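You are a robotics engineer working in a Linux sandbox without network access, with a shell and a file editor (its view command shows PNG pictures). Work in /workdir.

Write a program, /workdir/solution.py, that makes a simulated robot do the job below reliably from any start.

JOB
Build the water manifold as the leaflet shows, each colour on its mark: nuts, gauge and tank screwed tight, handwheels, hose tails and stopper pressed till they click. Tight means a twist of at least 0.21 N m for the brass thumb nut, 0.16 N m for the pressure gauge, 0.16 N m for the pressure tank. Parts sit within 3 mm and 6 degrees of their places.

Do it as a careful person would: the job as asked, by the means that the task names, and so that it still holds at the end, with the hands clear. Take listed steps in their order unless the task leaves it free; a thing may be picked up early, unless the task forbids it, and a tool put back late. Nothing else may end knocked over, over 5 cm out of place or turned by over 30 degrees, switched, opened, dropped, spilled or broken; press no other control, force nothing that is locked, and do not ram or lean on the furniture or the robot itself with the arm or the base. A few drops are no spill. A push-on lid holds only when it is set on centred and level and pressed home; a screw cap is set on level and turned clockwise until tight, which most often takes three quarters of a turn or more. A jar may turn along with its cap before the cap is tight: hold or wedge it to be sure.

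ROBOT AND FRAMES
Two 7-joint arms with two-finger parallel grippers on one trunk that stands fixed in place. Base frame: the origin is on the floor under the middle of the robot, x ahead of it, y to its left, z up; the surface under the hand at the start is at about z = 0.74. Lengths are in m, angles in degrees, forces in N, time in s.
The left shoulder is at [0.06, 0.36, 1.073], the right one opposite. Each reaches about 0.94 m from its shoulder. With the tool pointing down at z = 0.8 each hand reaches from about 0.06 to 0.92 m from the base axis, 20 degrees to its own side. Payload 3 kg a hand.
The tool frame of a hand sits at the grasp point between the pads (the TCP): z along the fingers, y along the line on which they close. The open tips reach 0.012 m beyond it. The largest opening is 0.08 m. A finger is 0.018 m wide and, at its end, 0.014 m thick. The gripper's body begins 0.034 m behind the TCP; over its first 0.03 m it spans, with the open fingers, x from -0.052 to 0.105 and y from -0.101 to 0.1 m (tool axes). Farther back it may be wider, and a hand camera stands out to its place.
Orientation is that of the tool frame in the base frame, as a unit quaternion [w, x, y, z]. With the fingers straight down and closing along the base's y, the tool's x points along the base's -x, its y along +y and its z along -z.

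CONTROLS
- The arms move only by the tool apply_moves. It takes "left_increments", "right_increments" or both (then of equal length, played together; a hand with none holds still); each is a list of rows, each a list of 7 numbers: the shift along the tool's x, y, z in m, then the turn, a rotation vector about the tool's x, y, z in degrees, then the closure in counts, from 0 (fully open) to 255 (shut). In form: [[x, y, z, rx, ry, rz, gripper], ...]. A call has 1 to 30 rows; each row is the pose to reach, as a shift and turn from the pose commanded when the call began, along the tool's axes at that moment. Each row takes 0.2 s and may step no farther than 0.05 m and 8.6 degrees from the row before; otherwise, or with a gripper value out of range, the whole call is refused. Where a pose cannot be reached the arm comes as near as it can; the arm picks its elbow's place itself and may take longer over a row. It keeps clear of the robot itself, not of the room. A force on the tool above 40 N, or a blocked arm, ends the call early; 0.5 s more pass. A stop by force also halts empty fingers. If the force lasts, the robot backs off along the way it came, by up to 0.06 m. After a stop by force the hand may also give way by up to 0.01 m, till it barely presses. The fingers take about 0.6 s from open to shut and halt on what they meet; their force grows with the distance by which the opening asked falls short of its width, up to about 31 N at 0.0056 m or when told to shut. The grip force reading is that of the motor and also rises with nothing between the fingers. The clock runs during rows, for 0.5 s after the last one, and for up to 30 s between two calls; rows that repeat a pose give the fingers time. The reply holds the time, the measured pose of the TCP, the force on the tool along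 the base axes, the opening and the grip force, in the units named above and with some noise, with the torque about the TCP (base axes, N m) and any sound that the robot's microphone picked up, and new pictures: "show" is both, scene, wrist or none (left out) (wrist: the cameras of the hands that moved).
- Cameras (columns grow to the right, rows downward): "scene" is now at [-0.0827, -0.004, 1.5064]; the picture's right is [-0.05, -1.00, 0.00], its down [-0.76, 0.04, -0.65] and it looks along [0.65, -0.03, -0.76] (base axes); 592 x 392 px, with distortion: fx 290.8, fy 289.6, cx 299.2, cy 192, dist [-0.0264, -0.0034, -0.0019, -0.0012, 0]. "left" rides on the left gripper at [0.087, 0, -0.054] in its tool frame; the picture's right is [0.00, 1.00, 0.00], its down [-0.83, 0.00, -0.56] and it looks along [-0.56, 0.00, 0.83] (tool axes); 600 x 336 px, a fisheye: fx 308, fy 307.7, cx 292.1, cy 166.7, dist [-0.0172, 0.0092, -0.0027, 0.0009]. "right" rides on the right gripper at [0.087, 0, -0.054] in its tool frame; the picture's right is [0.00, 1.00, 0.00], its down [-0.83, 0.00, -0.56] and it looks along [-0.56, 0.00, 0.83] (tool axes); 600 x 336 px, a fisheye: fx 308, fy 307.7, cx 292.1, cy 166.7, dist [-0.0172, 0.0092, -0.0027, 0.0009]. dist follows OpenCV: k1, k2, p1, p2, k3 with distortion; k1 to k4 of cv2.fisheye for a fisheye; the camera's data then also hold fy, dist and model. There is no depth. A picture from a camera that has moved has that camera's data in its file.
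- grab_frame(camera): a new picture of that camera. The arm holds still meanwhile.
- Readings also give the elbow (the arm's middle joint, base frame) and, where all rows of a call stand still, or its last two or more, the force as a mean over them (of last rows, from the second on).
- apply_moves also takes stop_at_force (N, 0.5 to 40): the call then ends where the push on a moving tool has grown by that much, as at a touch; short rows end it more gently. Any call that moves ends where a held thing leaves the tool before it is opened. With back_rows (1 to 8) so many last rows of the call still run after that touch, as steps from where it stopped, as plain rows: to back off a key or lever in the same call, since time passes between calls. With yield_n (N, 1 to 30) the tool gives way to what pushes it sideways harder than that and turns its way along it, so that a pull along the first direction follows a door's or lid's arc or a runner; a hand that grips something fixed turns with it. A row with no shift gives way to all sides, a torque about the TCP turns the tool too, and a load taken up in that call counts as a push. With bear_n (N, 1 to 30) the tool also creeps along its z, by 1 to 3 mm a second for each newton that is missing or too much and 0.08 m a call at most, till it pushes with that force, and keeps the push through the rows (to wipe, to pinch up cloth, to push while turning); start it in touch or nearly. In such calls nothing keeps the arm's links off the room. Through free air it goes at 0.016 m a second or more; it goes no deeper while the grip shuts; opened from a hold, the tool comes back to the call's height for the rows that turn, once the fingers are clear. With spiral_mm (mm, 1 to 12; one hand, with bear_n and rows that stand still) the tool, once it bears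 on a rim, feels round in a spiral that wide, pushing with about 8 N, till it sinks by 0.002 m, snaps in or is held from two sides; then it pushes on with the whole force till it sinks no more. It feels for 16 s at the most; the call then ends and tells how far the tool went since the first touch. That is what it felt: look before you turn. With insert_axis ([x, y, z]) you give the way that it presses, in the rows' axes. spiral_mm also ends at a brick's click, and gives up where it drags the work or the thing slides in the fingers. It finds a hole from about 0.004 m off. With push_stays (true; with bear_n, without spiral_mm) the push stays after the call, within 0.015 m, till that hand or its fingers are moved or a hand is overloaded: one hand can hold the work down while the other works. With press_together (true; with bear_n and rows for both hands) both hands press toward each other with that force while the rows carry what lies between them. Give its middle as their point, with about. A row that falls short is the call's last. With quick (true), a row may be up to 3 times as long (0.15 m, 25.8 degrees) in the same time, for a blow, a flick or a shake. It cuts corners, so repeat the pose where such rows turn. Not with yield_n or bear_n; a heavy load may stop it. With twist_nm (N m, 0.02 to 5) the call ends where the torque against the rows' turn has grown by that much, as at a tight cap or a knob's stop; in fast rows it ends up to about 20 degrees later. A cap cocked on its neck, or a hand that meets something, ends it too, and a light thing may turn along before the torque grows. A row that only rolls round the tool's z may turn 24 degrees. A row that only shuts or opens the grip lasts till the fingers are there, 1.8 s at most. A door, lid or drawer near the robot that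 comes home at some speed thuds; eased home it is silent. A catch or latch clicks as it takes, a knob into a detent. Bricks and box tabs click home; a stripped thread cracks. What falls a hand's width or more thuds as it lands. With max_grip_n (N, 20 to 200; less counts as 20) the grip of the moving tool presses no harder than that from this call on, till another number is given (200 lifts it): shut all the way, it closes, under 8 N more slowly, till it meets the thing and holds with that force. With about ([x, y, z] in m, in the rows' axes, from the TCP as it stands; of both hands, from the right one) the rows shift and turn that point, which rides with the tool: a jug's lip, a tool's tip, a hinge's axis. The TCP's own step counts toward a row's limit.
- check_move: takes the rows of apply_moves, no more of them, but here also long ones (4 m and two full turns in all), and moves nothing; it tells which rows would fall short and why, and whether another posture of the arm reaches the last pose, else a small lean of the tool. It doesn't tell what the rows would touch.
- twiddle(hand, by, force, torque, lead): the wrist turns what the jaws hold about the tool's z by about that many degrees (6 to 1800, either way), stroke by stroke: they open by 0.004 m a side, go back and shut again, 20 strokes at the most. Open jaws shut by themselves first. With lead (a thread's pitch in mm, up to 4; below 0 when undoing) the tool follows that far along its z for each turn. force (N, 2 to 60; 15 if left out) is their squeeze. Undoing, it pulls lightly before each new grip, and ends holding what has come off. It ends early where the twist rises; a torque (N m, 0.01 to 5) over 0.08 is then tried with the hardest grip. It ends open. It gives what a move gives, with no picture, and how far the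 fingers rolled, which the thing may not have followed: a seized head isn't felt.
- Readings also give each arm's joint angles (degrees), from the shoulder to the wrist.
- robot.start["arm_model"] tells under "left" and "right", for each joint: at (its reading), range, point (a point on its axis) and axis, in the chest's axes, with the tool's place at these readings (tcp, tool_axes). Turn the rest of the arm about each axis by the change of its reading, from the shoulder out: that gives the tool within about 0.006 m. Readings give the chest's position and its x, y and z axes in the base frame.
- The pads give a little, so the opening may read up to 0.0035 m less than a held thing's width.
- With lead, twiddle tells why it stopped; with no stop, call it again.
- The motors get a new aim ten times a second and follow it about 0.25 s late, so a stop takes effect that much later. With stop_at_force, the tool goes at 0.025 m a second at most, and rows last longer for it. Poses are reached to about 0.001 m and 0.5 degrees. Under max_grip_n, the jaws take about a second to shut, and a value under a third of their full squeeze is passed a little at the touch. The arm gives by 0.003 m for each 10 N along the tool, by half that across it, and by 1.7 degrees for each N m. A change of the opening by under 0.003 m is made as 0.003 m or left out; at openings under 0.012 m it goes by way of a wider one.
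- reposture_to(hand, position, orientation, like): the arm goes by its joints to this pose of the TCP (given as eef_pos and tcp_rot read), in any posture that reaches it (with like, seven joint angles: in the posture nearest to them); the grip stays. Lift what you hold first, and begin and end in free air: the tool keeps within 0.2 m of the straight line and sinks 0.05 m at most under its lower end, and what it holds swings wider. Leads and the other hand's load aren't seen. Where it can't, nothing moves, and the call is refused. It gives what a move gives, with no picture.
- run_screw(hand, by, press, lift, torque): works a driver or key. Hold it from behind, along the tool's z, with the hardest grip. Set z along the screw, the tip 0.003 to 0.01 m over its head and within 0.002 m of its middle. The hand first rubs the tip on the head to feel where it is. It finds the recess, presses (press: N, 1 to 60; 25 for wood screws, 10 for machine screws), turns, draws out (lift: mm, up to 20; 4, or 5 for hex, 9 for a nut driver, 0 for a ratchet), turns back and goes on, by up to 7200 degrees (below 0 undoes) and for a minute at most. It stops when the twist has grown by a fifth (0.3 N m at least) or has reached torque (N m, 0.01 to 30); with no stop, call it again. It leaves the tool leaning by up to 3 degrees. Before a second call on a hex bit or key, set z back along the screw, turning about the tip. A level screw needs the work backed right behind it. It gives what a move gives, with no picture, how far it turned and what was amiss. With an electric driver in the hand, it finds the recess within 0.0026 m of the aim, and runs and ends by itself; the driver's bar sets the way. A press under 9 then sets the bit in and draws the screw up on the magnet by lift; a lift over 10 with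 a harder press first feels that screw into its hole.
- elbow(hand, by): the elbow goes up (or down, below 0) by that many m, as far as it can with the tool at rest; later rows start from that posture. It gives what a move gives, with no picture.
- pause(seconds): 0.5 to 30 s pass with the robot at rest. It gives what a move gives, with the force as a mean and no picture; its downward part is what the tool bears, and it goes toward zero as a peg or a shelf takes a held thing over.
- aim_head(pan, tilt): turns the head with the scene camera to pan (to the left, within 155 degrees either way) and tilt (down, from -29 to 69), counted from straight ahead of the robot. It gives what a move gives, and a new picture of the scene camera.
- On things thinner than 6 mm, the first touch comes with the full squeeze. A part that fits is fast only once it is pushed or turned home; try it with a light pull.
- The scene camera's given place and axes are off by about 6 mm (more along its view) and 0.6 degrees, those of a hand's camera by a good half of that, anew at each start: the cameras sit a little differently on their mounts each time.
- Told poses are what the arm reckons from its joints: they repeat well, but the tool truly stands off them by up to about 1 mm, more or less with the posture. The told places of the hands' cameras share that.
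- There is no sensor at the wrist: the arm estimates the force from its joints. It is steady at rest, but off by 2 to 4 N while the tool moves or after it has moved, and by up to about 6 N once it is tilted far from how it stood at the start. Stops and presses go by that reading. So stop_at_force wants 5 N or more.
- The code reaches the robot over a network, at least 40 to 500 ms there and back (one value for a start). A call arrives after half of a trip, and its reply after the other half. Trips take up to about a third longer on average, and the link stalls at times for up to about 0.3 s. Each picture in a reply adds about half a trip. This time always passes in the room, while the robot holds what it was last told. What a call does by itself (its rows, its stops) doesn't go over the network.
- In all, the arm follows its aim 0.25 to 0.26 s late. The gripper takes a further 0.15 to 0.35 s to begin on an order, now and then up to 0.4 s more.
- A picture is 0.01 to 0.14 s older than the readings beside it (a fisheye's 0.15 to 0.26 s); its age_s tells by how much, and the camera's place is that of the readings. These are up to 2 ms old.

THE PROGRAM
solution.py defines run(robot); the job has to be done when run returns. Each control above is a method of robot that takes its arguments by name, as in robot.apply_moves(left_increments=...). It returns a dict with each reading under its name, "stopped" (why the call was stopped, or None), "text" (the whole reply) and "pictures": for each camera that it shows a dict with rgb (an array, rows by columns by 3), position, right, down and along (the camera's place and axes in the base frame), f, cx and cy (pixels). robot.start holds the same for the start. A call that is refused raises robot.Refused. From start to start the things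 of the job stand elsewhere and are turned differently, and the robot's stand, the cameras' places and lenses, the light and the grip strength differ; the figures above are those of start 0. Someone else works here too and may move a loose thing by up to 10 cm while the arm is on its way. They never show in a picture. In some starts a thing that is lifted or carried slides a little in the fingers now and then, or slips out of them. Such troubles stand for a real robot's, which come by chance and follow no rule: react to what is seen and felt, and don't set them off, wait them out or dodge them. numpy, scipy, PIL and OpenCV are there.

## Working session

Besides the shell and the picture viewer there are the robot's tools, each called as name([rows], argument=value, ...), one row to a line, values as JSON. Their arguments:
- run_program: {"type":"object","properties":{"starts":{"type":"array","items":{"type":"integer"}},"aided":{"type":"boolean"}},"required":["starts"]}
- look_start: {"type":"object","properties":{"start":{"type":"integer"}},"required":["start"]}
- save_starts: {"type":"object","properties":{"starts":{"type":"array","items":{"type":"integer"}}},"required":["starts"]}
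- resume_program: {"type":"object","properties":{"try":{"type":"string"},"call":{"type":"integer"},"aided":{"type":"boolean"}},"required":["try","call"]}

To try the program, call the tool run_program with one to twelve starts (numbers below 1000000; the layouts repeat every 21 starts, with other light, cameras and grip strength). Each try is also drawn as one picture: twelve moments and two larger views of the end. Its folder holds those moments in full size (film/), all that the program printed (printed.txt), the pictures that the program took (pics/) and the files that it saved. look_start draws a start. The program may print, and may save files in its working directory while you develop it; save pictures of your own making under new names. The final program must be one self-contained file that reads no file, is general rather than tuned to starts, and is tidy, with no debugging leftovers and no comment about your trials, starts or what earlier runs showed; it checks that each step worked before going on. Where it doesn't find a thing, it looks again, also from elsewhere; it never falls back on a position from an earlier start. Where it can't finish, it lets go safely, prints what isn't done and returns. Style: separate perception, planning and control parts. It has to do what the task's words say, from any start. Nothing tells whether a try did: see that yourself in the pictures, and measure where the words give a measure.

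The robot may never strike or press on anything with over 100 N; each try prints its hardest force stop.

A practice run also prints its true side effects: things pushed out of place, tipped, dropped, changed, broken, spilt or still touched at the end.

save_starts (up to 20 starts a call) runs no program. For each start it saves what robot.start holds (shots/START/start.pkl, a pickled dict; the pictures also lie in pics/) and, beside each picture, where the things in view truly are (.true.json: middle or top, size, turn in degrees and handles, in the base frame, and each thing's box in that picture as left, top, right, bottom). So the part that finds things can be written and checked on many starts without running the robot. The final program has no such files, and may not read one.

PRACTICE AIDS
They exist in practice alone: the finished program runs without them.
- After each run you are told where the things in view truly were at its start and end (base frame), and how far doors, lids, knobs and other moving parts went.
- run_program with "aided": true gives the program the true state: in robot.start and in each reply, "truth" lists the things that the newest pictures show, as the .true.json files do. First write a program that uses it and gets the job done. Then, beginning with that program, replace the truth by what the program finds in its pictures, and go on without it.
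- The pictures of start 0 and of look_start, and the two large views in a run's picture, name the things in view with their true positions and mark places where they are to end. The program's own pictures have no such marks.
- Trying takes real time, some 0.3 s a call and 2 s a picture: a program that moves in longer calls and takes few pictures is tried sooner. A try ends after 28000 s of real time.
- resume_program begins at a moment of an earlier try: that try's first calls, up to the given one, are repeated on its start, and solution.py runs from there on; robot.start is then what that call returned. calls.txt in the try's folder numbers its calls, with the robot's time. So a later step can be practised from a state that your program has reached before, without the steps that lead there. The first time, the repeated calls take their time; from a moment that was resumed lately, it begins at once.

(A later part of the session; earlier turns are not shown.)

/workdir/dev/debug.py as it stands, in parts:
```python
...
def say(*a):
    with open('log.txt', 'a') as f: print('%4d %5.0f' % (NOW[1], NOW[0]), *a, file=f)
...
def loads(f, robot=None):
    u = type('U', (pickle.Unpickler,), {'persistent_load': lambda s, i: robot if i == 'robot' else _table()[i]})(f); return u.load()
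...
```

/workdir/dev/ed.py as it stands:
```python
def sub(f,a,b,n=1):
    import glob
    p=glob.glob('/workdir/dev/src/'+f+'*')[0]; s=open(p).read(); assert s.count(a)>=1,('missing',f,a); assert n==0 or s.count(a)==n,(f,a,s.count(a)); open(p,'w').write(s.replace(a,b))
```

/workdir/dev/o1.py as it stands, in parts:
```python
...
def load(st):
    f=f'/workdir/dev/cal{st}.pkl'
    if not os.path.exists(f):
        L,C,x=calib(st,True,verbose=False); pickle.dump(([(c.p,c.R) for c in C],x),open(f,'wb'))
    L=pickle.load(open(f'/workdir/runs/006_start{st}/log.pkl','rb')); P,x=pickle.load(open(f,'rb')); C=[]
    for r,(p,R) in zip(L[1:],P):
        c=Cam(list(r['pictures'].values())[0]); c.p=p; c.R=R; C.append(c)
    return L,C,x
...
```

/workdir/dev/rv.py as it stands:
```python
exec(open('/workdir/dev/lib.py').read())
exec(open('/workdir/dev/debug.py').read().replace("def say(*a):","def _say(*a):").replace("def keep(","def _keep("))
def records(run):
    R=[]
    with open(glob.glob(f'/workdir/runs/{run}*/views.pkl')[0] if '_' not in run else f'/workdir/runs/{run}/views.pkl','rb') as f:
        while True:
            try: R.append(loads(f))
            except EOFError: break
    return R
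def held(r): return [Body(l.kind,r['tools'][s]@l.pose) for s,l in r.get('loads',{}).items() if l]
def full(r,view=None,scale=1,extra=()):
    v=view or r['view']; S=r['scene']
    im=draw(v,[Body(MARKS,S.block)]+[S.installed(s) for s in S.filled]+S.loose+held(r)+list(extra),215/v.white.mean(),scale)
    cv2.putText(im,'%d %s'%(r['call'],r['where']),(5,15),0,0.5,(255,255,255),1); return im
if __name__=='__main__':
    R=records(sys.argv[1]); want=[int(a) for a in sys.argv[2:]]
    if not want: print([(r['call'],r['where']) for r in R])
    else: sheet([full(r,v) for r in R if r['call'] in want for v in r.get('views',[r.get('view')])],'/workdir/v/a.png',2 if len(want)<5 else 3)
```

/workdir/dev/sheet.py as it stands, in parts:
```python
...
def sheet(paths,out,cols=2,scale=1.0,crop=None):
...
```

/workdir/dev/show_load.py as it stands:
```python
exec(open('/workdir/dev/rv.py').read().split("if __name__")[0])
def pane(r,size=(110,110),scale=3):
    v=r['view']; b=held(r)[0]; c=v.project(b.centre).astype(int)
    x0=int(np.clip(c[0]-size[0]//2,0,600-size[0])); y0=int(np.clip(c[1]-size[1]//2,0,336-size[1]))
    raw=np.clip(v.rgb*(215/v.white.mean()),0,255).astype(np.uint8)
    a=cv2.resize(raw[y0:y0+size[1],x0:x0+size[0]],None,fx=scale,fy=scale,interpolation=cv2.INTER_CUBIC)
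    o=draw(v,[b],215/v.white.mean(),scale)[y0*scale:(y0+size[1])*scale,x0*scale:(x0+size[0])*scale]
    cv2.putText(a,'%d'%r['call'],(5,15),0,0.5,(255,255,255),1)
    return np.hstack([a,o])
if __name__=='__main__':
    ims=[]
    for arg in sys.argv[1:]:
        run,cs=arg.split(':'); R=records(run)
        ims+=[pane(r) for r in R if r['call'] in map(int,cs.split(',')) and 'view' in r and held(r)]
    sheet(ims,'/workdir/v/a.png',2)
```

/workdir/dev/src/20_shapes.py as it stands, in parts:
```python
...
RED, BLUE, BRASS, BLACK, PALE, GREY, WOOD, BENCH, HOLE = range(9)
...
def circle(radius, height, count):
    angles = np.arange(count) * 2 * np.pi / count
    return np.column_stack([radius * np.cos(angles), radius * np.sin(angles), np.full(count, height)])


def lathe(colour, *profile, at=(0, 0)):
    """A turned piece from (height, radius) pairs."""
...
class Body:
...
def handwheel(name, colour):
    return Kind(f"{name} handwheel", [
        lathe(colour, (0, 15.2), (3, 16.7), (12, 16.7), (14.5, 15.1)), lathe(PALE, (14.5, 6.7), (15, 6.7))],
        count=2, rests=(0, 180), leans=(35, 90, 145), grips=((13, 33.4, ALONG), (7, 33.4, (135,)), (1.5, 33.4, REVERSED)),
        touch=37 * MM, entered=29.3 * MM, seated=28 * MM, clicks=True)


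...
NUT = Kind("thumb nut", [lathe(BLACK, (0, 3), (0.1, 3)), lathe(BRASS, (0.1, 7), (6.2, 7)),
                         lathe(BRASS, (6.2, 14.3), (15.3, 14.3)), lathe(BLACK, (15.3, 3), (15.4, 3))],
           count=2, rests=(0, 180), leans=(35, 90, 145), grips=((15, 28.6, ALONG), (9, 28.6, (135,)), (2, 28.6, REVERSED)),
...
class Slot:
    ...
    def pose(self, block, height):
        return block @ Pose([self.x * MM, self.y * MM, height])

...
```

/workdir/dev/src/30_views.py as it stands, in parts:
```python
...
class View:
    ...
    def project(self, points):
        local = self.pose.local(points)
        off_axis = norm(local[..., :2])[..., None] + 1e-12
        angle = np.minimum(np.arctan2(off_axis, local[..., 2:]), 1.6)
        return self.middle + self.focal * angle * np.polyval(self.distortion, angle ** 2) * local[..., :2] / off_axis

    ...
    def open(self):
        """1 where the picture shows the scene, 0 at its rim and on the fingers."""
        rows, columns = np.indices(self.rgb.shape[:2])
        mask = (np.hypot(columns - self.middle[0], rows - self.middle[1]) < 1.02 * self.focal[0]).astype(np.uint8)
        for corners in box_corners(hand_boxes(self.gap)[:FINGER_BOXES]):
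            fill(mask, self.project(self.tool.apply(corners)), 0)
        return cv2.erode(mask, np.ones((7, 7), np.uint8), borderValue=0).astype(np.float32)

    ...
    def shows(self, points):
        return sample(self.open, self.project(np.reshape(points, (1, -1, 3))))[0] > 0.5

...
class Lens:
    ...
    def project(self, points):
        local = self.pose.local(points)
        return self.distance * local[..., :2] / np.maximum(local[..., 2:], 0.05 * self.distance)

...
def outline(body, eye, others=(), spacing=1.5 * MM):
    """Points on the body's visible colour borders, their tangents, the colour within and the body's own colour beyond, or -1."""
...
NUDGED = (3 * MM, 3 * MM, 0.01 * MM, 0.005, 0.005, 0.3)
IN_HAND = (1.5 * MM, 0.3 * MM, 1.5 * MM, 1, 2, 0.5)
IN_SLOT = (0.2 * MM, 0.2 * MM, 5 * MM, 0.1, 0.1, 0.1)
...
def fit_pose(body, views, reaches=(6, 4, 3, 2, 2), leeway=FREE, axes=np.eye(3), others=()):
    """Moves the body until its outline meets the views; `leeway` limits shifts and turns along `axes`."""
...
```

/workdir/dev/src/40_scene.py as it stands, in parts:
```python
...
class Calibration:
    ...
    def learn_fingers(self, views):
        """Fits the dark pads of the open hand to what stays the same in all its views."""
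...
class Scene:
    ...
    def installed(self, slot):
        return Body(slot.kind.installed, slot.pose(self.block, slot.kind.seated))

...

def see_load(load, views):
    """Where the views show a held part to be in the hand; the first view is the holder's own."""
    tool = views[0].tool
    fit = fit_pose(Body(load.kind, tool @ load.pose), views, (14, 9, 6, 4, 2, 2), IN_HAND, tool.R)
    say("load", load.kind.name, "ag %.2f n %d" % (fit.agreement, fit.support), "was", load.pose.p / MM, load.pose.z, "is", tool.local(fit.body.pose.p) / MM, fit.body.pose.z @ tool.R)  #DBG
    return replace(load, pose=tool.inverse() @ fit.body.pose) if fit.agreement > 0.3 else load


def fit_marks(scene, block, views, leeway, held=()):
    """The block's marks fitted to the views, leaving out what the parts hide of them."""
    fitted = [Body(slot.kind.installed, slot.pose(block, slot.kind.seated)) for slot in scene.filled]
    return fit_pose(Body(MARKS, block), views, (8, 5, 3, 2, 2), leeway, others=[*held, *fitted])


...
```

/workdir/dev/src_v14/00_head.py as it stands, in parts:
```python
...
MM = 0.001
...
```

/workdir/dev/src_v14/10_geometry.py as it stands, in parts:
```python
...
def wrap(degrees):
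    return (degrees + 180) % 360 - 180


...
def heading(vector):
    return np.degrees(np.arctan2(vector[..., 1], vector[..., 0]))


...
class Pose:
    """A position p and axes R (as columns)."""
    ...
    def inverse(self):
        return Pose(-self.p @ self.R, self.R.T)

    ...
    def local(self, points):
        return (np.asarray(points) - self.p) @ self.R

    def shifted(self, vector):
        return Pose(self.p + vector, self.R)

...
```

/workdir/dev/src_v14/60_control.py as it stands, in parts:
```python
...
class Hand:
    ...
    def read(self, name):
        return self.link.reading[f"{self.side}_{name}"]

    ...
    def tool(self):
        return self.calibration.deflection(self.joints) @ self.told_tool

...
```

```bash
cd /workdir; export OMP_NUM_THREADS=1; cat > dev/t7.py <<'EOF'
exec(open('/workdir/dev/rv.py').read().split("if __name__")[0])
TIGHT=(0.7*MM,0.3*MM,0.7*MM,0.5,1,0.5); LOOSE=(5*MM,1*MM,5*MM,8,12,8)
for run in sys.argv[2:]:
    R=records(run); job,_=loads(open(sorted(glob.glob(f'/workdir/runs/{run}/ckpt_*'))[0],'rb'))
    VV=[r for r in R if 'views' in r][0]['views']; D={}
    for h in job.hands:
        h.calibration.fingers=Pose(); h.calibration.learn_fingers([v for v in VV if v.side==h.side]); D[h.side]=h.calibration.fingers
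    for r in R:
        if 'view' not in r or 'hand_over' in r['where']: continue
        v=r['view']; l=r['loads'].get(v.side)
        if l and any(k in l.kind.name for k in sys.argv[1].split(',')):
            d=D[v.side]; v.tool=v.tool@d; T=v.tool
            P=l.pose.shifted(-d.p*[1,0,1]) if 'hover' in r['where'] else l.pose.shifted(-d.p)
            b=Body(l.kind,T@P); f1=fit_pose(b,[v],(8,5,3,2,2),TIGHT,T.R); f2=fit_pose(b,[v],(16,12,8,6,4,3,2,2),LOOSE,T.R)
            print(run[4:],r['call'],r['where'][:10],l.kind.name[-9:],'was',P.p/MM,P.z[:2],*['| e %.2f a %.2f %s %s'%(f.error,f.agreement,T.local(f.body.pose.p)/MM,(f.body.pose.z@T.R)[:2]) for f in (f1,f2)])
EOF
python3 dev/t7.py wheel,nut,tail,stopper,cartridge,plate 014_start1 014_start4 014_start10 | cut -c1-200
```

```text
start1 57 seat/hover cartridge was [ 0.44  0.   45.14] [ 0. -0.] | e 0.37 a 0.75 [ 0.52 -0.17 44.85] [-0.01  0.  ] | e 0.39 a 0.72 [ 0.54 -0.44 44.82] [-0.01  0.01]
start1 71 seat/hover cartridge was [ 0.33  0.   44.62] [-0.  0.] | e 0.45 a 0.66 [ 0.39 -0.35 44.17] [-0.01  0.  ] | e 0.41 a 0.67 [ 0.76 -0.31 43.67] [-0. -0.]
start1 89 seat/hover cartridge was [ 1.04 -0.   45.8 ] [-0. -0.] | e 0.46 a 0.66 [ 2.28  0.49 45.75] [-0.02  0.  ] | e 0.48 a 0.60 [ 3.04  0.13 44.78] [-0.01  0.02]
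start1 93 advance/se cartridge was [ 1.04 -1.73 45.8 ] [-0. -0.] | e 0.83 a 0.30 [ 2.11 -1.3  46.13] [-0.01 -0.  ] | e 0.42 a 0.70 [ 4.29  0.86 45.88] [-0.07  0.  ]
start1 97 seat/line_ cartridge was [-0.19 -0.86 46.67] [ 0.04 -0.01] | e 0.65 a 0.47 [-0.33 -0.22 46.78] [ 0.04 -0.01] | e 0.42 a 0.64 [ 6.5   0.75 45.36] [-0.1 -0. ]
start1 98 seat/line_ cartridge was [ 5.85  0.31 45.94] [-0.09 -0.01] | e 0.45 a 0.72 [ 6.42  1.08 45.63] [-0.1  -0.01] | e 0.42 a 0.67 [ 7.2   1.11 44.57] [-0.1  -0.01]
start1 112 seat/hover cartridge was [ 1.1   0.   45.54] [ 0. -0.] | e 0.46 a 0.67 [ 2.02  0.99 46.11] [-0. -0.] | e 0.40 a 0.69 [ 2.73  1.05 45.28] [0. 0.]
start1 116 advance/se cartridge was [ 1.1  -1.73 45.54] [ 0. -0.] | e 0.87 a 0.26 [ 2.74 -1.32 46.26] [-0.02 -0.  ] | e 0.42 a 0.67 [ 4.37  1.23 46.1 ] [-0.05 -0.  ]
start1 120 seat/line_ cartridge was [ 1.1  -1.73 45.54] [ 0. -0.] | e 0.76 a 0.46 [ 1.63 -0.44 46.53] [ 0.01 -0.01] | e 0.39 a 0.69 [ 7.15  0.57 45.09] [-0.1 -0. ]
start1 125 advance/se cartridge was [ 0.23 -0.91 46.74] [ 0.03 -0.  ] | e 0.68 a 0.47 [ 0.89 -0.18 46.93] [ 0.03 -0.01] | e 0.59 a 0.50 [ 8.39 -0.02 46.05] [-0.15  0.02]
start1 129 seat/line_ cartridge was [-0.46 -0.18 46.8 ] [ 0.05 -0.01] | e 0.68 a 0.47 [ 0.36  0.13 46.66] [ 0.04 -0.01] | e 0.38 a 0.71 [ 5.54  0.13 45.5 ] [-0.07  0.01]
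start1 130 seat/line_ cartridge was [ 5.15  0.35 45.88] [-0.07  0.  ] | e 0.39 a 0.68 [ 5.58  0.73 45.61] [-0.08  0.  ] | e 0.35 a 0.71 [ 6.05  0.83 45.01] [-0.07 -0.  ]
start1 145 seat/hover per plate was [-50.5   -0.73  10.47] [-0.    0.12] | e 0.38 a 0.75 [-51.57  -0.77  11.17] [0.01 0.12] | e 0.34 a 0.82 [-52.92  -0.94  11.83] [0.01 0.13]
start1 150 advance/se per plate was [-50.5   -2.47  10.47] [-0.    0.12] | e 0.60 a 0.49 [-50.4   -2.17  10.84] [-0.03  0.12] | e 0.30 a 0.82 [-52.32  -0.72  16.49] [-0.08  0.15]
start1 154 seat/line_ per plate was [-50.5   -2.47  10.47] [-0.    0.12] | e 0.48 a 0.61 [-50.5   -2.12  10.04] [-0.02  0.12] | e 0.35 a 0.74 [-46.7   -1.14  12.72] [-0.09  0.2 ]
start1 155 seat/line_ per plate was [-50.5   -2.47  10.47] [-0.    0.12] | e 0.45 a 0.65 [-50.58  -2.13  10.19] [-0.02  0.12] | e 0.47 a 0.63 [-46.12  -1.19  12.77] [-0.1   0.17]
start1 159 advance/se per plate was [-50.5   -2.47  10.47] [-0.    0.12] | e 0.85 a 0.19 [-50.49  -2.36  11.08] [0.   0.12] | e 0.35 a 0.74 [-50.29  -0.36  15.33] [-0.08  0.15]
start1 163 seat/line_ per plate was [-50.5   -2.47  10.47] [-0.    0.12] | e 0.91 a 0.12 [-50.31  -2.53  10.29] [-0.01  0.12] | e 0.36 a 0.71 [-46.22  -0.93  12.8 ] [-0.1  0.2]
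start1 167 advance/se per plate was [-50.5   -2.47  10.47] [-0.    0.12] | e 0.81 a 0.26 [-50.5   -2.    10.66] [0.01 0.12] | e 0.32 a 0.77 [-50.13  -0.73  15.28] [-0.09  0.16]
start1 181 seat/hover thumb nut was [ 1.85  0.   20.01] [ 0. -0.] | e 0.34 a 0.87 [ 1.88  0.45 20.  ] [0. 0.] | e 0.27 a 0.98 [ 4.18  0.72 18.43] [-0.03 -0.  ]
start1 186 advance/se thumb nut was [ 1.85 -1.73 20.01] [ 0. -0.] | e 0.68 a 0.57 [ 1.74 -1.26 20.06] [-0. -0.] | e 0.30 a 0.95 [ 5.48  0.17 17.64] [-0.05  0.03]
start1 231 seat/hover thumb nut was [ 0.19  0.   14.24] [ 0. -0.] | e 0.32 a 0.88 [ 0.05 -0.12 14.04] [0. 0.] | e 0.29 a 0.97 [ 4.33 -0.16 11.42] [-0.06 -0.01]
start1 286 seat/hover hose tail was [ 1.98 -0.   51.98] [-0. -0.] | e 0.54 a 0.67 [ 2.39 -1.44 51.92] [-0.01  0.01] | e 0.32 a 0.81 [ 2.13 -1.52 53.7 ] [-0.09  0.  ]
start1 343 seat/hover hose tail was [ 1.99 -0.   54.84] [-0.  0.] | e 0.39 a 0.85 [ 1.94  0.79 54.32] [-0. -0.] | e 0.37 a 0.86 [ 3.39  0.85 55.2 ] [-0.08  0.  ]
start1 347 advance/se hose tail was [ 2.92  0.5  54.79] [-0.03 -0.02] | e 0.54 a 0.54 [ 2.56  0.82 54.74] [-0.03 -0.02] | e 0.64 a 0.48 [11.89  1.92 54.64] [-0.36 -0.06]
start4 57 seat/hover cartridge was [ 0.75  0.   44.86] [-0.  0.] | e 0.33 a 0.77 [ 0.76  0.1  44.78] [-0.  0.] | e 0.32 a 0.80 [ 0.75  0.02 44.91] [-0.01  0.01]
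start4 83 seat/hover cartridge was [-0.74  0.   46.31] [ 0. -0.] | e 0.33 a 0.75 [-1.47  0.44 45.01] [-0.02 -0.  ] | e 0.31 a 0.75 [-1.73  0.56 45.37] [-0.02 -0.  ]
start4 99 seat/hover cartridge was [-0.65  0.   46.78] [0. 0.] | e 0.51 a 0.63 [ 0.3   0.76 47.75] [-0. -0.] | e 0.53 a 0.61 [-0.52  0.29 49.  ] [-0.01  0.02]
start4 113 seat/hover cartridge was [-0.37 -0.   46.69] [ 0. -0.] | e 0.53 a 0.60 [-0.33  0.91 45.65] [-0.01 -0.  ] | e 0.46 a 0.63 [ 0.68  1.42 44.14] [-0.   -0.01]
start4 131 seat/hover per plate was [-51.07   0.73   8.79] [-0.   -0.12] | e 0.38 a 0.78 [-52.31   0.79   9.  ] [ 0.01 -0.12] | e 0.36 a 0.78 [-53.44   1.18   9.36] [ 0.02 -0.13]
start4 132 seat/line_ per plate was [-52.14   0.82   9.04] [ 0.01 -0.12] | e 0.33 a 0.86 [-52.76   1.27   9.55] [ 0.02 -0.12] | e 0.30 a 0.87 [-53.28   1.36   9.85] [ 0.02 -0.13]
start4 133 seat/line_ per plate was [-52.14   0.82   9.04] [ 0.01 -0.12] | e 0.40 a 0.76 [-52.37   0.89   9.22] [ 0.01 -0.12] | e 0.29 a 0.91 [-53.75   1.29   9.7 ] [ 0.02 -0.13]
start4 134 seat/line_ per plate was [-52.14   0.82   9.04] [ 0.01 -0.12] | e 0.33 a 0.88 [-52.95   1.09   9.4 ] [ 0.02 -0.12] | e 0.30 a 0.90 [-53.9    1.12   9.93] [ 0.02 -0.13]
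start4 151 seat/hover thumb nut was [-0.22 -0.   15.72] [0. 0.] | e 0.44 a 0.81 [-0.54 -0.16 15.29] [-0. -0.] | e 0.32 a 0.93 [ 4.02 -0.16 12.37] [-0.07 -0.03]
start4 201 seat/hover thumb nut was [ 0.37  0.   14.89] [ 0. -0.] | e 0.31 a 0.86 [ 0.69 -0.07 15.28] [ 0.01 -0.  ] | e 0.28 a 0.98 [ 4.57  0.08 12.8 ] [-0.05 -0.01]
start4 257 seat/hover hose tail was [ 0.1   0.   52.56] [-0. -0.] | e 0.34 a 0.77 [ 0.5   0.77 52.06] [-0.01 -0.  ] | e 0.31 a 0.77 [ 1.24  0.7  52.  ] [-0.04  0.01]
start4 298 seat/hover hose tail was [-0.07  0.   54.98] [-0. -0.] | e 0.38 a 0.77 [ 1.    0.54 55.09] [-0.02  0.  ] | e 0.31 a 0.79 [ 1.38  0.5  55.4 ] [-0.04  0.01]
start4 338 seat/hover hose tail was [ 0.69  0.   50.44] [ 0. -0.] | e 0.28 a 0.86 [ 0.99 -0.25 50.97] [-0.  0.] | e 0.27 a 0.89 [ 1.93 -0.14 52.6 ] [-0.09 -0.  ]
start4 370 seat/hover g stopper was [ 0.47 -0.   40.65] [0. 0.] | e 0.43 a 0.66 [ 1.47  0.11 41.91] [-0. -0.] | e 0.24 a 0.88 [ 1.98  0.09 42.91] [-0.11  0.01]
start4 371 seat/line_ g stopper was [ 1.96  0.12 42.43] [-0.08 -0.  ] | e 0.30 a 0.88 [ 1.77  0.11 42.79] [-0.08  0.  ] | e 0.22 a 0.88 [-0.   -0.01 44.11] [-0.08  0.01]
start4 390 seat/hover handwheel was [ 1.02  0.   14.66] [-0. -0.] | e 0.43 a 0.78 [ 1.17  0.75 15.04] [-0.02  0.  ] | e 0.37 a 0.86 [-2.14  0.81 17.19] [-0.03  0.  ]
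start4 419 seat/hover handwheel was [ 4.95  0.   17.19] [-0.42  0.  ] | e 0.84 a 0.26 [ 5.44  0.08 17.76] [-0.42 -0.  ] | e 0.40 a 0.78 [ 1.11  1.1  20.95] [-0.24 -0.15]
start4 420 seat/line_ handwheel was [ 4.95  0.03 17.19] [-0.42  0.  ] | e 0.82 a 0.32 [ 5.7  -0.07 18.04] [-0.41 -0.  ] | e 0.40 a 0.79 [-0.74  1.45 22.49] [-0.24 -0.14]
start4 424 advance/se handwheel was [ 4.95  0.03 17.19] [-0.42  0.  ] | e 0.83 a 0.33 [ 5.35 -0.06 17.64] [-0.41 -0.  ] | e 0.37 a 0.84 [-1.49  1.36 22.2 ] [-0.23 -0.14]
start4 444 seat/hover handwheel was [-0.3   0.   15.33] [-0. -0.] | e 0.39 a 0.80 [-0.52 -0.47 14.81] [-0.01  0.  ] | e 0.38 a 0.82 [-1.59 -0.64 15.42] [-0.01  0.01]
start10 57 seat/hover cartridge was [ 0.31 -0.   45.23] [ 0. -0.] | e 0.35 a 0.75 [ 0.56  0.19 45.14] [-0.01 -0.  ] | e 0.28 a 0.82 [ 0.74  0.27 44.96] [-0.01 -0.01]
start10 83 seat/hover cartridge was [-1.29 -0.   45.17] [0. 0.] | e 0.37 a 0.79 [-1.46 -1.11 44.73] [-0.01 -0.  ] | e 0.29 a 0.81 [-1.9  -1.32 45.21] [-0.02 -0.  ]
start10 97 seat/hover cartridge was [-0.79 -0.   45.5 ] [0. 0.] | e 0.53 a 0.60 [-1.47 -0.81 44.72] [-0.  0.] | e 0.52 a 0.53 [-1.81 -0.8  45.08] [-0.   -0.01]
start10 123 seat/hover cartridge was [ 0.19  0.   45.49] [ 0. -0.] | e 0.46 a 0.66 [ 0.28  0.45 45.37] [-0.01 -0.  ] | e 0.46 a 0.61 [-0.05  0.53 45.89] [-0.02  0.  ]
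start10 137 seat/hover per plate was [-52.43   0.73  10.8 ] [-0.   -0.12] | e 0.45 a 0.71 [-53.23   1.04  11.74] [ 0.01 -0.12] | e 0.37 a 0.81 [-54.33   1.38  12.31] [ 0.01 -0.13]
start10 138 seat/line_ per plate was [-52.43   1.04  10.8 ] [-0.   -0.12] | e 0.40 a 0.81 [-53.51   1.07  11.8 ] [ 0.01 -0.12] | e 0.64 a 0.48 [-47.23   0.8   10.8 ] [-0.06 -0.15]
start10 155 seat/hover thumb nut was [-1.31  0.   15.36] [-0. -0.] | e 0.38 a 0.79 [-1.08  0.13 15.5 ] [ 0.02 -0.  ] | e 0.27 a 0.98 [ 4.05  0.41 12.34] [-0.05 -0.01]
start10 202 seat/hover thumb nut was [-0.99  0.   18.86] [-0. -0.] | e 0.33 a 0.93 [-0.71 -0.01 18.49] [ 0.02 -0.  ] | e 0.22 a 0.95 [ 2.8   0.22 16.18] [-0.02 -0.02]
start10 257 seat/hover hose tail was [-0.76  0.   51.41] [0. 0.] | e 0.26 a 0.90 [ 0.01  0.16 51.19] [-0.02  0.  ] | e 0.26 a 0.85 [ 1.76  0.22 49.9 ] [-0.04 -0.  ]
start10 288 set_down/h hose tail was [-5.64 31.    6.82] [-0. -1.] | e 0.44 a 0.72 [-5.89 31.59  6.57] [-0. -1.] | e 0.38 a 0.79 [-5.17 32.15  6.24] [-0.07 -1.  ]
start10 312 seat/hover hose tail was [-1.6   0.   53.93] [-0. -0.] | e 0.56 a 0.64 [-2.36 -1.55 53.66] [0.01 0.01] | e 0.40 a 0.76 [-3.23 -1.66 58.04] [-0.1  0. ]
start10 313 seat/line_ hose tail was [-0.44 -1.57 53.88] [-0.06  0.  ] | e 0.48 a 0.69 [-1.33 -1.55 54.03] [-0.04  0.  ] | e 0.45 a 0.69 [-2.99 -1.49 55.53] [-0.02 -0.  ]
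start10 318 advance/se hose tail was [-1.95 -1.57 54.45] [-0.03  0.  ] | e 0.51 a 0.64 [-2.58 -1.7  54.4 ] [-0.01  0.  ] | e 0.44 a 0.73 [-5.5  -1.66 57.89] [-0.02  0.  ]
start10 357 seat/hover hose tail was [-0.34 -0.   54.27] [ 0. -0.] | e 0.30 a 0.85 [ 0.66 -0.13 53.73] [-0.01 -0.  ] | e 0.28 a 0.85 [ 1.36 -0.17 53.15] [-0.01 -0.  ]
start10 379 set_down/h g stopper was [  2.76 -18.7    9.17] [0.   0.98] | e 0.64 a 0.59 [  1.91 -18.89   8.13] [0.01 0.99] | e 0.39 a 0.75 [ -0.19 -20.1    9.09] [0.1  0.98]
start10 402 seat/hover g stopper was [ 0.11  0.   41.46] [ 0. -0.] | e 0.32 a 0.78 [ 0.27 -0.52 41.65] [-0.01  0.  ] | e 0.29 a 0.79 [ 1.88 -0.67 41.2 ] [-0.05  0.01]
start10 413 seat/hover g stopper was [ 0.7  -0.8  41.65] [-0.02  0.  ] | e 0.35 a 0.80 [ 1.35 -0.06 41.76] [-0.03  0.  ] | e 0.20 a 0.88 [ 3.01  0.01 41.03] [-0.06  0.01]
start10 432 seat/hover handwheel was [-1.07  0.   15.68] [-0. -0.] | e 0.45 a 0.72 [-0.95 -0.43 15.72] [-0.01  0.  ] | e 0.44 a 0.76 [-3.73 -0.7  17.4 ] [-0.01  0.02]
start10 452 seat/hover handwheel was [ 3.16  0.   12.77] [-0.26  0.  ] | e 0.77 a 0.36 [ 3.57  0.03 13.13] [-0.25 -0.  ] | e 0.36 a 0.86 [-3.11  0.88 16.58] [-0.01 -0.01]
start10 453 seat/line_ handwheel was [ 4.06  0.31 11.82] [-0.18  0.  ] | e 0.77 a 0.43 [ 4.23  0.23 12.03] [-0.16  0.  ] | e 0.43 a 0.73 [-2.22  0.47 16.  ] [-0.    0.01]
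start10 458 advance/se handwheel was [ 4.28  0.21 11.48] [-0.17  0.01] | e 0.69 a 0.50 [ 4.73  0.29 12.22] [-0.15  0.01] | e 0.45 a 0.75 [-2.97  0.57 17.03] [-0.01 -0.  ]
start10 462 seat/line_ handwheel was [ 4.28  0.21 11.48] [-0.17  0.01] | e 0.68 a 0.52 [ 4.43  0.23 12.43] [-0.16  0.01] | e 0.46 a 0.70 [-0.59  0.37 15.56] [-0.08  0.01]
start10 466 advance/se handwheel was [ 3.93  0.23 12.64] [-0.16  0.01] | e 0.66 a 0.52 [ 3.67  0.25 12.95] [-0.15  0.01] | e 0.48 a 0.69 [-1.99  0.59 16.45] [-0.07  0.01]
start10 484 seat/hover handwheel was [-0.22 -0.   16.05] [0. 0.] | e 0.36 a 0.89 [-0.33 -0.45 16.24] [-0.01 -0.  ] | e 0.34 a 0.88 [-1.76 -0.32 17.17] [-0.01 -0.02]
start10 489 advance/se handwheel was [-0.87 -0.11 16.62] [-0.01 -0.  ] | e 0.39 a 0.86 [-1.09 -0.44 16.53] [-0.01 -0.01] | e 0.36 a 0.86 [-1.65 -0.34 16.86] [-0.   -0.02]
start10 510 seat/hover handwheel was [-1.53  0.   14.53] [-0. -0.] | e 0.67 a 0.58 [-1.61 -0.88 14.55] [-0.01 -0.  ] | e 0.39 a 0.82 [-3.86 -1.8  15.82] [-0.02 -0.02]
```

```bash
cd /workdir; export OMP_NUM_THREADS=1; cat > /tmp/e3.py <<'EOF'
exec(open('/workdir/dev/ed.py').read())
sub('20','lathe(BRASS, (6.2, 14.3), (15.3, 14.3))','lathe(BRASS, (6.2, 14.85), (15.3, 14.85))')
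sub('20','lathe(colour, (0, 15.2), (3, 16.7), (12, 16.7), (14.5, 15.1)), lathe(PALE, (14.5, 6.7), (15, 6.7))','lathe(colour, (0, 15), (3, 16.4), (12, 16.4), (14.5, 14.9)), lathe(PALE, (14.5, 6.55), (15, 6.55))')
EOF
python3 /tmp/e3.py; sed -i 's/^TIGHT=.*/TIGHT=(0.7*MM,1*MM,0.7*MM,0.5,1,0.5); LOOSE=(2*MM,1*MM,2*MM,6,8,2)/' dev/t7.py; python3 dev/t7.py wheel,nut,plate 014_start1 014_start4 014_start10 | cut -c1-200;  python3 dev/show_load.py 014_start10:257,312,402,413 014_start4:338,370 014_start1:286,57
```

```text
start1 145 seat/hover per plate was [-50.5   -0.73  10.47] [-0.    0.12] | e 0.40 a 0.73 [-51.6   -0.82  10.97] [0.01 0.12] | e 0.33 a 0.83 [-52.9   -1.    11.68] [0.01 0.13]
start1 150 advance/se per plate was [-50.5   -2.47  10.47] [-0.    0.12] | e 0.81 a 0.31 [-49.92  -1.87  10.35] [-0.03  0.12] | e 0.29 a 0.84 [-52.28  -0.73  16.38] [-0.08  0.15]
start1 154 seat/line_ per plate was [-50.5   -2.47  10.47] [-0.    0.12] | e 0.46 a 0.62 [-50.57  -1.87  10.34] [-0.03  0.12] | e 0.35 a 0.76 [-46.72  -1.19  12.71] [-0.09  0.19]
start1 155 seat/line_ per plate was [-50.5   -2.47  10.47] [-0.    0.12] | e 0.46 a 0.64 [-50.62  -1.92  10.39] [-0.02  0.12] | e 0.38 a 0.73 [-46.1   -1.24  12.72] [-0.1   0.17]
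start1 159 advance/se per plate was [-50.5   -2.47  10.47] [-0.    0.12] | e 0.87 a 0.19 [-50.26  -1.47  10.72] [0.01 0.12] | e 0.33 a 0.77 [-50.23  -0.39  15.17] [-0.08  0.15]
start1 163 seat/line_ per plate was [-50.5   -2.47  10.47] [-0.    0.12] | e 0.93 a 0.10 [-50.32  -3.04  10.26] [-0.01  0.12] | e 0.36 a 0.73 [-46.62  -0.94  12.87] [-0.09  0.19]
start1 167 advance/se per plate was [-50.5   -2.47  10.47] [-0.    0.12] | e 0.80 a 0.30 [-49.4   -0.13  11.79] [-0.01  0.12] | e 0.34 a 0.75 [-50.15  -0.77  15.16] [-0.08  0.16]
start1 181 seat/hover thumb nut was [ 1.85  0.   20.01] [ 0. -0.] | e 0.33 a 0.89 [ 1.76  0.59 20.07] [-0.01  0.  ] | e 0.28 a 0.98 [ 2.35  0.61 19.74] [-0.04 -0.  ]
start1 186 advance/se thumb nut was [ 1.85 -1.73 20.01] [ 0. -0.] | e 0.39 a 0.80 [ 1.72  0.26 20.21] [-0.01  0.  ] | e 0.34 a 0.93 [ 2.27  0.24 19.85] [-0.03  0.02]
start1 231 seat/hover thumb nut was [ 0.19  0.   14.24] [ 0. -0.] | e 0.34 a 1.00 [-0.02 -0.01 14.06] [-0.01  0.  ] | e 0.33 a 0.98 [ 1.24 -0.14 13.33] [-0.05 -0.01]
start4 131 seat/hover per plate was [-51.07   0.73   8.79] [-0.   -0.12] | e 0.38 a 0.82 [-52.37   1.01   8.84] [ 0.01 -0.12] | e 0.31 a 0.87 [-53.76   1.15   9.6 ] [ 0.02 -0.13]
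start4 132 seat/line_ per plate was [-52.14   0.82   9.04] [ 0.01 -0.12] | e 0.32 a 0.86 [-52.59   1.49   9.42] [ 0.02 -0.12] | e 0.33 a 0.82 [-53.15   1.4    9.78] [ 0.02 -0.13]
start4 133 seat/line_ per plate was [-52.14   0.82   9.04] [ 0.01 -0.12] | e 0.40 a 0.76 [-52.36   0.93   9.2 ] [ 0.01 -0.12] | e 0.30 a 0.90 [-53.73   1.27   9.7 ] [ 0.02 -0.13]
start4 134 seat/line_ per plate was [-52.14   0.82   9.04] [ 0.01 -0.12] | e 0.31 a 0.90 [-52.93   1.24   9.35] [ 0.02 -0.12] | e 0.31 a 0.87 [-53.87   1.13   9.95] [ 0.02 -0.13]
start4 151 seat/hover thumb nut was [-0.22 -0.   15.72] [0. 0.] | e 0.50 a 0.70 [-0.65 -0.   15.41] [-0.02 -0.  ] | e 0.37 a 0.88 [ 1.38 -0.06 14.14] [-0.07 -0.03]
start4 201 seat/hover thumb nut was [ 0.37  0.   14.89] [ 0. -0.] | e 0.30 a 0.93 [ 0.57 -0.13 15.36] [-0.01  0.  ] | e 0.30 a 1.00 [ 1.41  0.   14.89] [-0.04 -0.01]
start4 390 seat/hover handwheel was [ 1.02  0.   14.66] [-0. -0.] | e 0.43 a 0.73 [ 1.13  0.91 15.01] [-0.02  0.  ] | e 0.36 a 0.86 [-0.81  0.93 16.29] [-0.02 -0.  ]
start4 419 seat/hover handwheel was [ 4.95  0.   17.19] [-0.42  0.  ] | e 0.84 a 0.28 [ 5.27  0.36 17.77] [-0.42 -0.  ] | e 0.41 a 0.75 [ 2.58  1.2  19.91] [-0.24 -0.15]
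start4 420 seat/line_ handwheel was [ 4.95  0.03 17.19] [-0.42  0.  ] | e 0.81 a 0.33 [ 5.61  0.75 18.1 ] [-0.41 -0.  ] | e 0.40 a 0.82 [ 1.75  1.46 20.74] [-0.25 -0.14]
start4 424 advance/se handwheel was [ 4.95  0.03 17.19] [-0.42  0.  ] | e 0.80 a 0.38 [ 5.45  0.85 17.64] [-0.41 -0.  ] | e 0.41 a 0.80 [ 0.68  1.4  20.66] [-0.24 -0.14]
start4 444 seat/hover handwheel was [-0.3   0.   15.33] [-0. -0.] | e 0.38 a 0.83 [-0.56 -0.63 14.78] [-0.  0.] | e 0.37 a 0.83 [-0.49 -0.73 14.76] [-0.01  0.01]
start10 137 seat/hover per plate was [-52.43   0.73  10.8 ] [-0.   -0.12] | e 0.42 a 0.77 [-53.32   1.27  11.66] [ 0.01 -0.12] | e 0.39 a 0.79 [-54.32   1.38  12.28] [ 0.01 -0.13]
start10 138 seat/line_ per plate was [-52.43   1.04  10.8 ] [-0.   -0.12] | e 0.39 a 0.84 [-53.51   1.12  11.79] [ 0.01 -0.12] | e 0.54 a 0.63 [-47.84   0.44  10.99] [-0.06 -0.13]
start10 155 seat/hover thumb nut was [-1.31  0.   15.36] [-0. -0.] | e 0.40 a 0.91 [-1.15  0.22 15.51] [ 0. -0.] | e 0.42 a 0.91 [-0.26  0.37 14.96] [-0.02 -0.01]
start10 202 seat/hover thumb nut was [-0.99  0.   18.86] [-0. -0.] | e 0.34 a 0.93 [-0.89 -0.08 18.65] [ 0. -0.] | e 0.29 a 0.93 [-0.06  0.09 18.09] [-0.01 -0.02]
start10 432 seat/hover handwheel was [-1.07  0.   15.68] [-0. -0.] | e 0.45 a 0.71 [-0.95 -0.55 15.68] [-0.01  0.  ] | e 0.44 a 0.72 [-0.29 -0.69 15.37] [-0.02  0.02]
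start10 452 seat/hover handwheel was [ 3.16  0.   12.77] [-0.26  0.  ] | e 0.77 a 0.36 [ 3.7   0.39 13.13] [-0.25  0.  ] | e 0.39 a 0.82 [-0.18  0.83 14.83] [-0.01 -0.  ]
start10 453 seat/line_ handwheel was [ 4.06  0.31 11.82] [-0.18  0.  ] | e 0.74 a 0.49 [ 4.25 -0.11 12.08] [-0.16  0.  ] | e 0.45 a 0.68 [ 0.9   0.41 14.16] [-0.01  0.01]
start10 458 advance/se handwheel was [ 4.28  0.21 11.48] [-0.17  0.01] | e 0.67 a 0.58 [ 4.72  0.17 12.07] [-0.16  0.01] | e 0.46 a 0.71 [ 0.57  0.41 14.95] [-0.03  0.01]
start10 462 seat/line_ handwheel was [ 4.28  0.21 11.48] [-0.17  0.01] | e 0.68 a 0.53 [ 4.55  0.17 12.39] [-0.16  0.  ] | e 0.49 a 0.68 [ 1.91  0.34 14.08] [-0.09  0.  ]
start10 466 advance/se handwheel was [ 3.93  0.23 12.64] [-0.16  0.01] | e 0.63 a 0.59 [ 3.7   0.65 13.03] [-0.15  0.01] | e 0.51 a 0.63 [ 0.72  0.59 14.81] [-0.08  0.01]
start10 484 seat/hover handwheel was [-0.22 -0.   16.05] [0. 0.] | e 0.37 a 0.85 [-0.2  -0.6  16.14] [-0.01 -0.  ] | e 0.34 a 0.88 [-0.51 -0.39 16.4 ] [-0.02 -0.02]
start10 489 advance/se handwheel was [-0.87 -0.11 16.62] [-0.01 -0.  ] | e 0.40 a 0.82 [-0.89 -0.54 16.44] [-0.01 -0.  ] | e 0.39 a 0.85 [-0.85 -0.36 16.35] [-0.   -0.02]
start10 510 seat/hover handwheel was [-1.53  0.   14.53] [-0. -0.] | e 0.44 a 0.77 [-1.81 -1.99 14.52] [-0.01 -0.  ] | e 0.39 a 0.82 [-2.68 -1.67 15.15] [-0.02 -0.03]
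```

View /workdir/v/a.png

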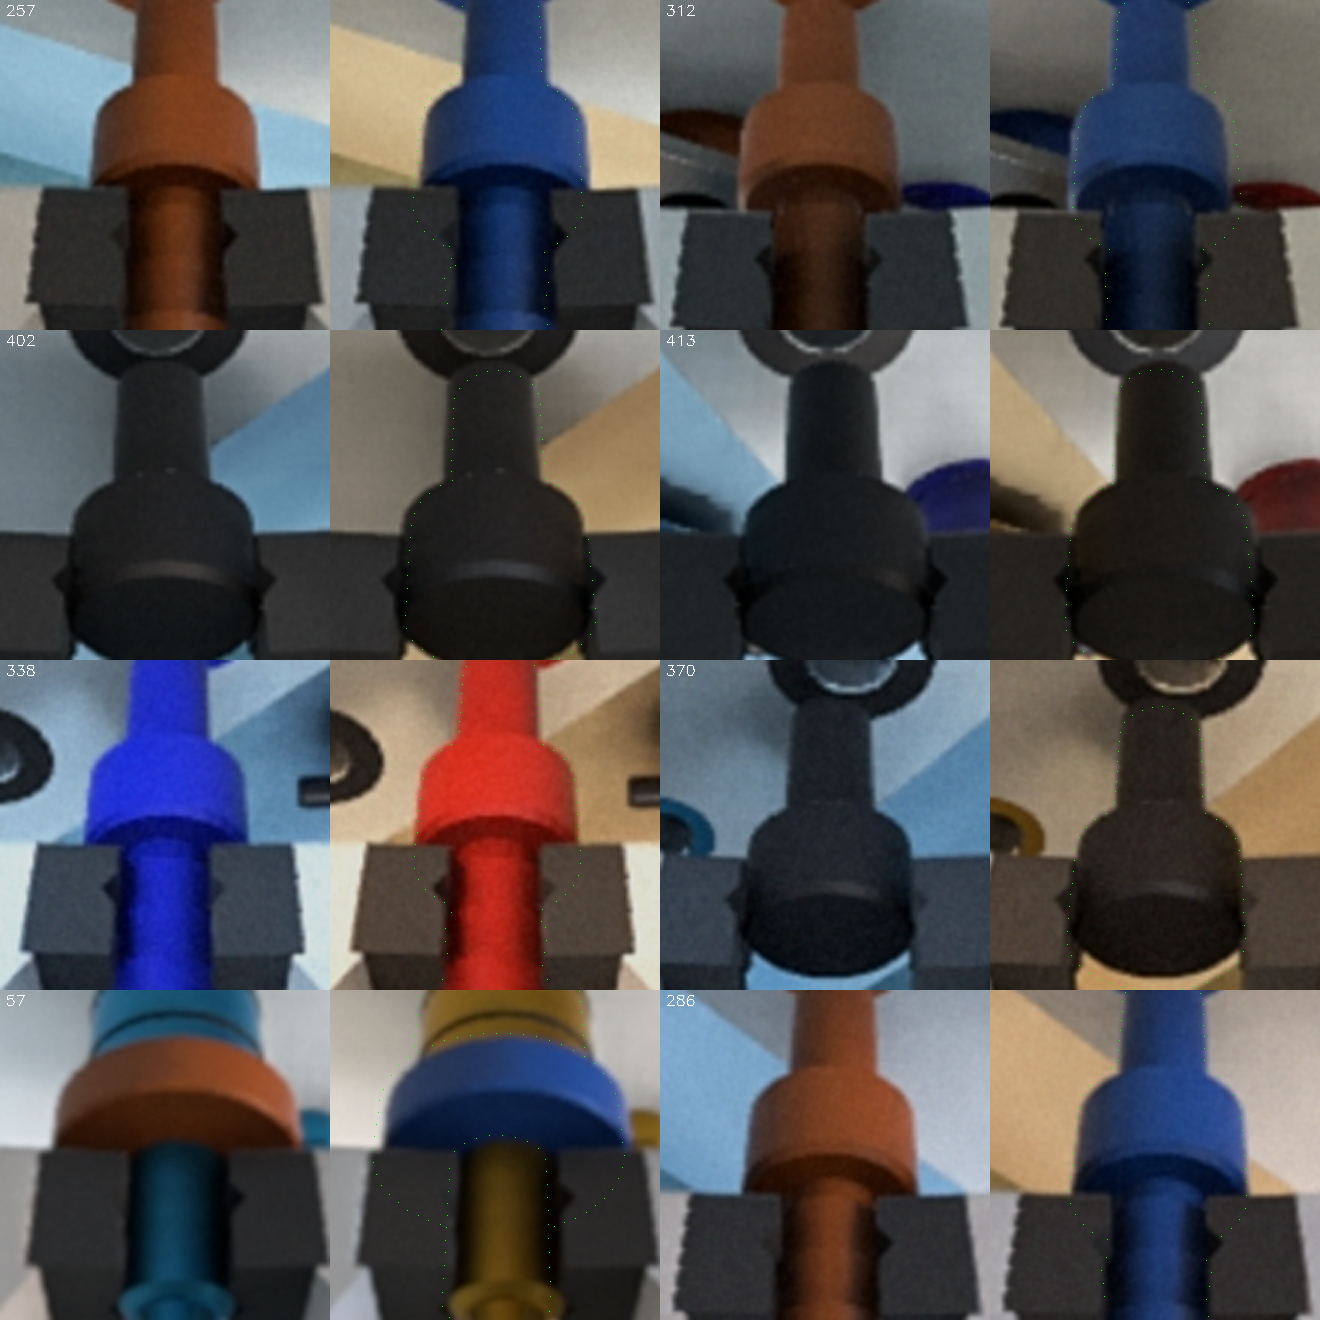

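```bash
cd /workdir; export OMP_NUM_THREADS=1; cat > /tmp/e4.py <<'EOF'
exec(open('/workdir/dev/ed.py').read())
sub('30','IN_HAND = (1.5 * MM, 0.3 * MM, 1.5 * MM, 1, 2, 0.5)','IN_HAND = (0.7 * MM, 1 * MM, 0.7 * MM, 0.5, 1, 0.5)\nSLID_IN_HAND = (2 * MM, 1 * MM, 2 * MM, 5, 8, 2)')
s=open('/workdir/dev/src/40_scene.py').read()
a=s.index('def see_load'); b=s.index('def fit_marks')
new='''def see_load(load, views):
    """Where the views show a held part to be in the hand; the first view is the holder's own."""
    tool, body = views[0].tool, Body(load.kind, views[0].tool @ load.pose)
    firm = fit_pose(body, views, (8, 5, 3, 2, 2), IN_HAND, tool.R)
    slid = fit_pose(body, views, (18, 12, 8, 6, 4, 3, 2, 2), SLID_IN_HAND, tool.R)
    fit = slid if slid.error < firm.error - 0.17 and slid.support > 12 else firm
    say("load", load.kind.name, "firm %.2f slid %.2f ag %.2f n %d" % (firm.error, slid.error, fit.agreement, fit.support), "was", load.pose.p / MM, load.pose.z, "is", tool.local(fit.body.pose.p) / MM, fit.body.pose.z @ tool.R)  #DBG
    return replace(load, pose=tool.inverse() @ fit.body.pose) if fit.agreement > 0.35 else load


'''
open('/workdir/dev/src/40_scene.py','w').write(s[:a]+new+s[b:])
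EOF
python3 /tmp/e4.py; cat > dev/t8.py <<'EOF'
exec(open('/workdir/dev/rv.py').read().split("if __name__")[0])
ims=[]
for run in sys.argv[1:]:
    for r in records(run):
        if 'view' not in r or not ('seat' in r['where'] or 'inspect' in r['where']): continue
        v=r['view']; S=r['scene']
        if len(S.filled)<7: continue
        t=time.time(); f=fit_marks(S,S.block,[v],NUDGED,held(r))
        print(run[4:],r['call'],r['where'][:14],len(S.filled),'ag %.2f n %d e %.2f'%(f.agreement,f.support,f.error),(f.body.pose.p-S.block.p)[:2]/MM,'%.2f'%wrap(heading(f.body.pose.x)-heading(S.block.x)),'%.1fs'%(time.time()-t))
EOF
python3 dev/t8.py 014_start4 014_start10
```

```text
start4 207 finish/inspect 7 ag 1.00 n 54 e 0.22 [0.07 0.01] -0.04 0.2s
start4 237 finish/inspect 7 ag 1.00 n 149 e 0.25 [0.02 0.02] -0.02 0.2s
start4 257 seat/hover 7 ag 0.95 n 127 e 0.22 [ 0.9 -1.3] 0.08 0.2s
start4 263 finish/inspect 8 ag 0.92 n 120 e 0.21 [0. 0.] -0.00 0.2s
start4 274 finish/inspect 8 ag 0.83 n 87 e 0.35 [-0.03  0.03] -0.04 0.2s
start4 298 seat/hover 8 ag 0.87 n 150 e 0.30 [-0.18  0.43] -0.03 0.2s
start4 304 finish/inspect 9 ag 0.89 n 153 e 0.28 [ 0. -0.] 0.00 0.2s
start4 315 finish/inspect 9 ag 0.85 n 110 e 0.28 [-0. -0.] 0.00 0.2s
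start4 338 seat/hover 9 ag 0.84 n 116 e 0.32 [0.62 1.11] 0.09 0.2s
start4 344 finish/inspect 10 ag 0.90 n 150 e 0.32 [0. 0.] -0.00 0.2s
start4 370 seat/hover 10 ag 0.83 n 68 e 0.32 [0.56 0.3 ] 0.14 0.2s
start4 371 seat/line_up 10 ag 0.71 n 61 e 0.41 [-0.3   0.36] 0.11 0.1s
start4 376 finish/inspect 11 ag 0.78 n 113 e 0.39 [0.   0.01] -0.01 0.1s
start4 390 seat/hover 11 ag 0.76 n 65 e 0.45 [-0.83 -0.42] 0.23 0.1s
start4 404 finish/inspect 12 ag 0.52 n 92 e 0.72 [-0.   -0.02] 0.01 0.1s
start4 419 seat/hover 12 ag 0.45 n 64 e 0.70 [-0.6   4.16] 0.56 0.1s
start4 420 seat/line_up 12 ag 0.61 n 83 e 0.54 [-1.56 -0.41] -0.72 0.1s
start4 424 advance/seat 12 ag 0.67 n 81 e 0.44 [0.3  0.22] -0.11 0.2s
start4 429 finish/inspect 13 ag 0.75 n 80 e 0.43 [0.   0.06] -0.01 0.2s
start4 444 seat/hover 13 ag 0.75 n 84 e 0.39 [ 0.85 -0.22] 0.09 0.2s
start10 207 finish/inspect 7 ag 1.00 n 43 e 0.14 [0.02 0.01] -0.01 0.1s
start10 237 finish/inspect 7 ag 0.87 n 158 e 0.33 [-0.  0.] 0.00 0.1s
start10 257 seat/hover 7 ag 0.94 n 137 e 0.21 [-0.14 -0.25] -0.04 0.1s
start10 263 finish/inspect 8 ag 0.91 n 136 e 0.24 [0. 0.] -0.00 0.1s
start10 274 finish/inspect 8 ag 0.89 n 160 e 0.25 [-0.  0.] -0.00 0.1s
start10 312 seat/hover 8 ag 0.73 n 162 e 0.41 [ 0.95 -0.11] -0.03 0.1s
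start10 313 seat/line_up 8 ag 0.72 n 154 e 0.41 [-0.03 -0.1 ] 0.02 0.1s
start10 318 advance/seat 8 ag 0.74 n 153 e 0.39 [-0.06  0.08] -0.02 0.1s
start10 323 finish/inspect 9 ag 0.65 n 187 e 0.47 [-0.  0.] -0.00 0.1s
start10 334 finish/inspect 9 ag 0.88 n 156 e 0.28 [-0. -0.] 0.00 0.1s
start10 357 seat/hover 9 ag 0.56 n 85 e 0.69 [1.33 0.94] 0.09 0.1s
start10 362 finish/inspect 10 ag 0.59 n 100 e 0.64 [0.01 0.01] -0.02 0.1s
start10 402 seat/hover 10 ag 0.45 n 44 e 0.70 [-0.47 -0.22] 0.01 0.1s
start10 413 seat/hover 10 ag 0.85 n 68 e 0.31 [-0.19 -0.13] -0.01 0.1s
start10 418 finish/inspect 11 ag 0.68 n 93 e 0.46 [-0.02 -0.  ] 0.01 0.1s
start10 432 seat/hover 11 ag 0.72 n 88 e 0.38 [-0.68  0.2 ] -0.05 0.1s
start10 438 finish/inspect 12 ag 0.75 n 117 e 0.35 [ 0.01 -0.  ] 0.01 0.1s
start10 452 seat/hover 12 ag 0.56 n 53 e 0.54 [ 0.45 -0.24] -0.17 0.1s
start10 453 seat/line_up 12 ag 0.57 n 54 e 0.51 [-0.02 -0.13] -0.06 0.1s
start10 458 advance/seat 12 ag 0.60 n 58 e 0.49 [0.07 0.13] -0.02 0.1s
start10 462 seat/line_up 12 ag 0.58 n 56 e 0.52 [0.12 0.37] 0.00 0.1s
start10 466 advance/seat 12 ag 0.59 n 57 e 0.50 [-0.17 -0.25] 0.02 0.1s
start10 471 finish/inspect 13 ag 0.73 n 83 e 0.39 [ 0.01 -0.02] 0.04 0.1s
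start10 484 seat/hover 13 ag 0.79 n 92 e 0.36 [-0.77  0.47] 0.05 0.1s
start10 489 advance/seat 13 ag 0.72 n 49 e 0.35 [-0.28 -0.24] -0.01 0.1s
start10 494 finish/inspect 14 ag 0.76 n 122 e 0.34 [0. 0.] 0.00 0.1s
start10 510 seat/hover 14 ag 0.68 n 59 e 0.39 [-0.32 -0.21] 0.01 0.1s
start10 516 finish/inspect 15 ag 0.75 n 118 e 0.37 [0.01 0.01] -0.01 0.1s
```

```bash
cd /workdir; export OMP_NUM_THREADS=1; cat > dev/t9.py <<'EOF'
exec(open('/workdir/dev/rv.py').read().split("if __name__")[0])
ims=[]
for arg in sys.argv[1:]:
    run,cs=arg.split(':')
    for r in records(run):
        if 'view' in r and r['call'] in map(int,cs.split(',')):
            v=r['view']; S=r['scene']; f=fit_marks(S,S.block,[v],NUDGED,held(r))
            oth=held(r)+[S.installed(s) for s in S.filled]
            im=cv2.resize(np.clip(v.rgb[:,:,::-1]*(215/v.white.mean()),0,255).astype(np.uint8),None,fx=1.5,fy=1.5,interpolation=cv2.INTER_CUBIC)
            P=outline(f.body,v.pose.p,oth)[0]; P=P[v.shows(P)]
            for u,w in (v.project(P)+.5)*1.5-.5: cv2.circle(im,(int(round(u)),int(round(w))),1,(0,255,0),-1)
            cv2.putText(im,'%d %.2f'%(r['call'],f.agreement),(5,15),0,0.5,(255,255,255),1); ims.append(im)
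sheet(ims,'/workdir/v/a.png',2)
EOF
python3 dev/t9.py 014_start4:404,419 014_start10:357,402,452,362
```

```text
(no output)
```

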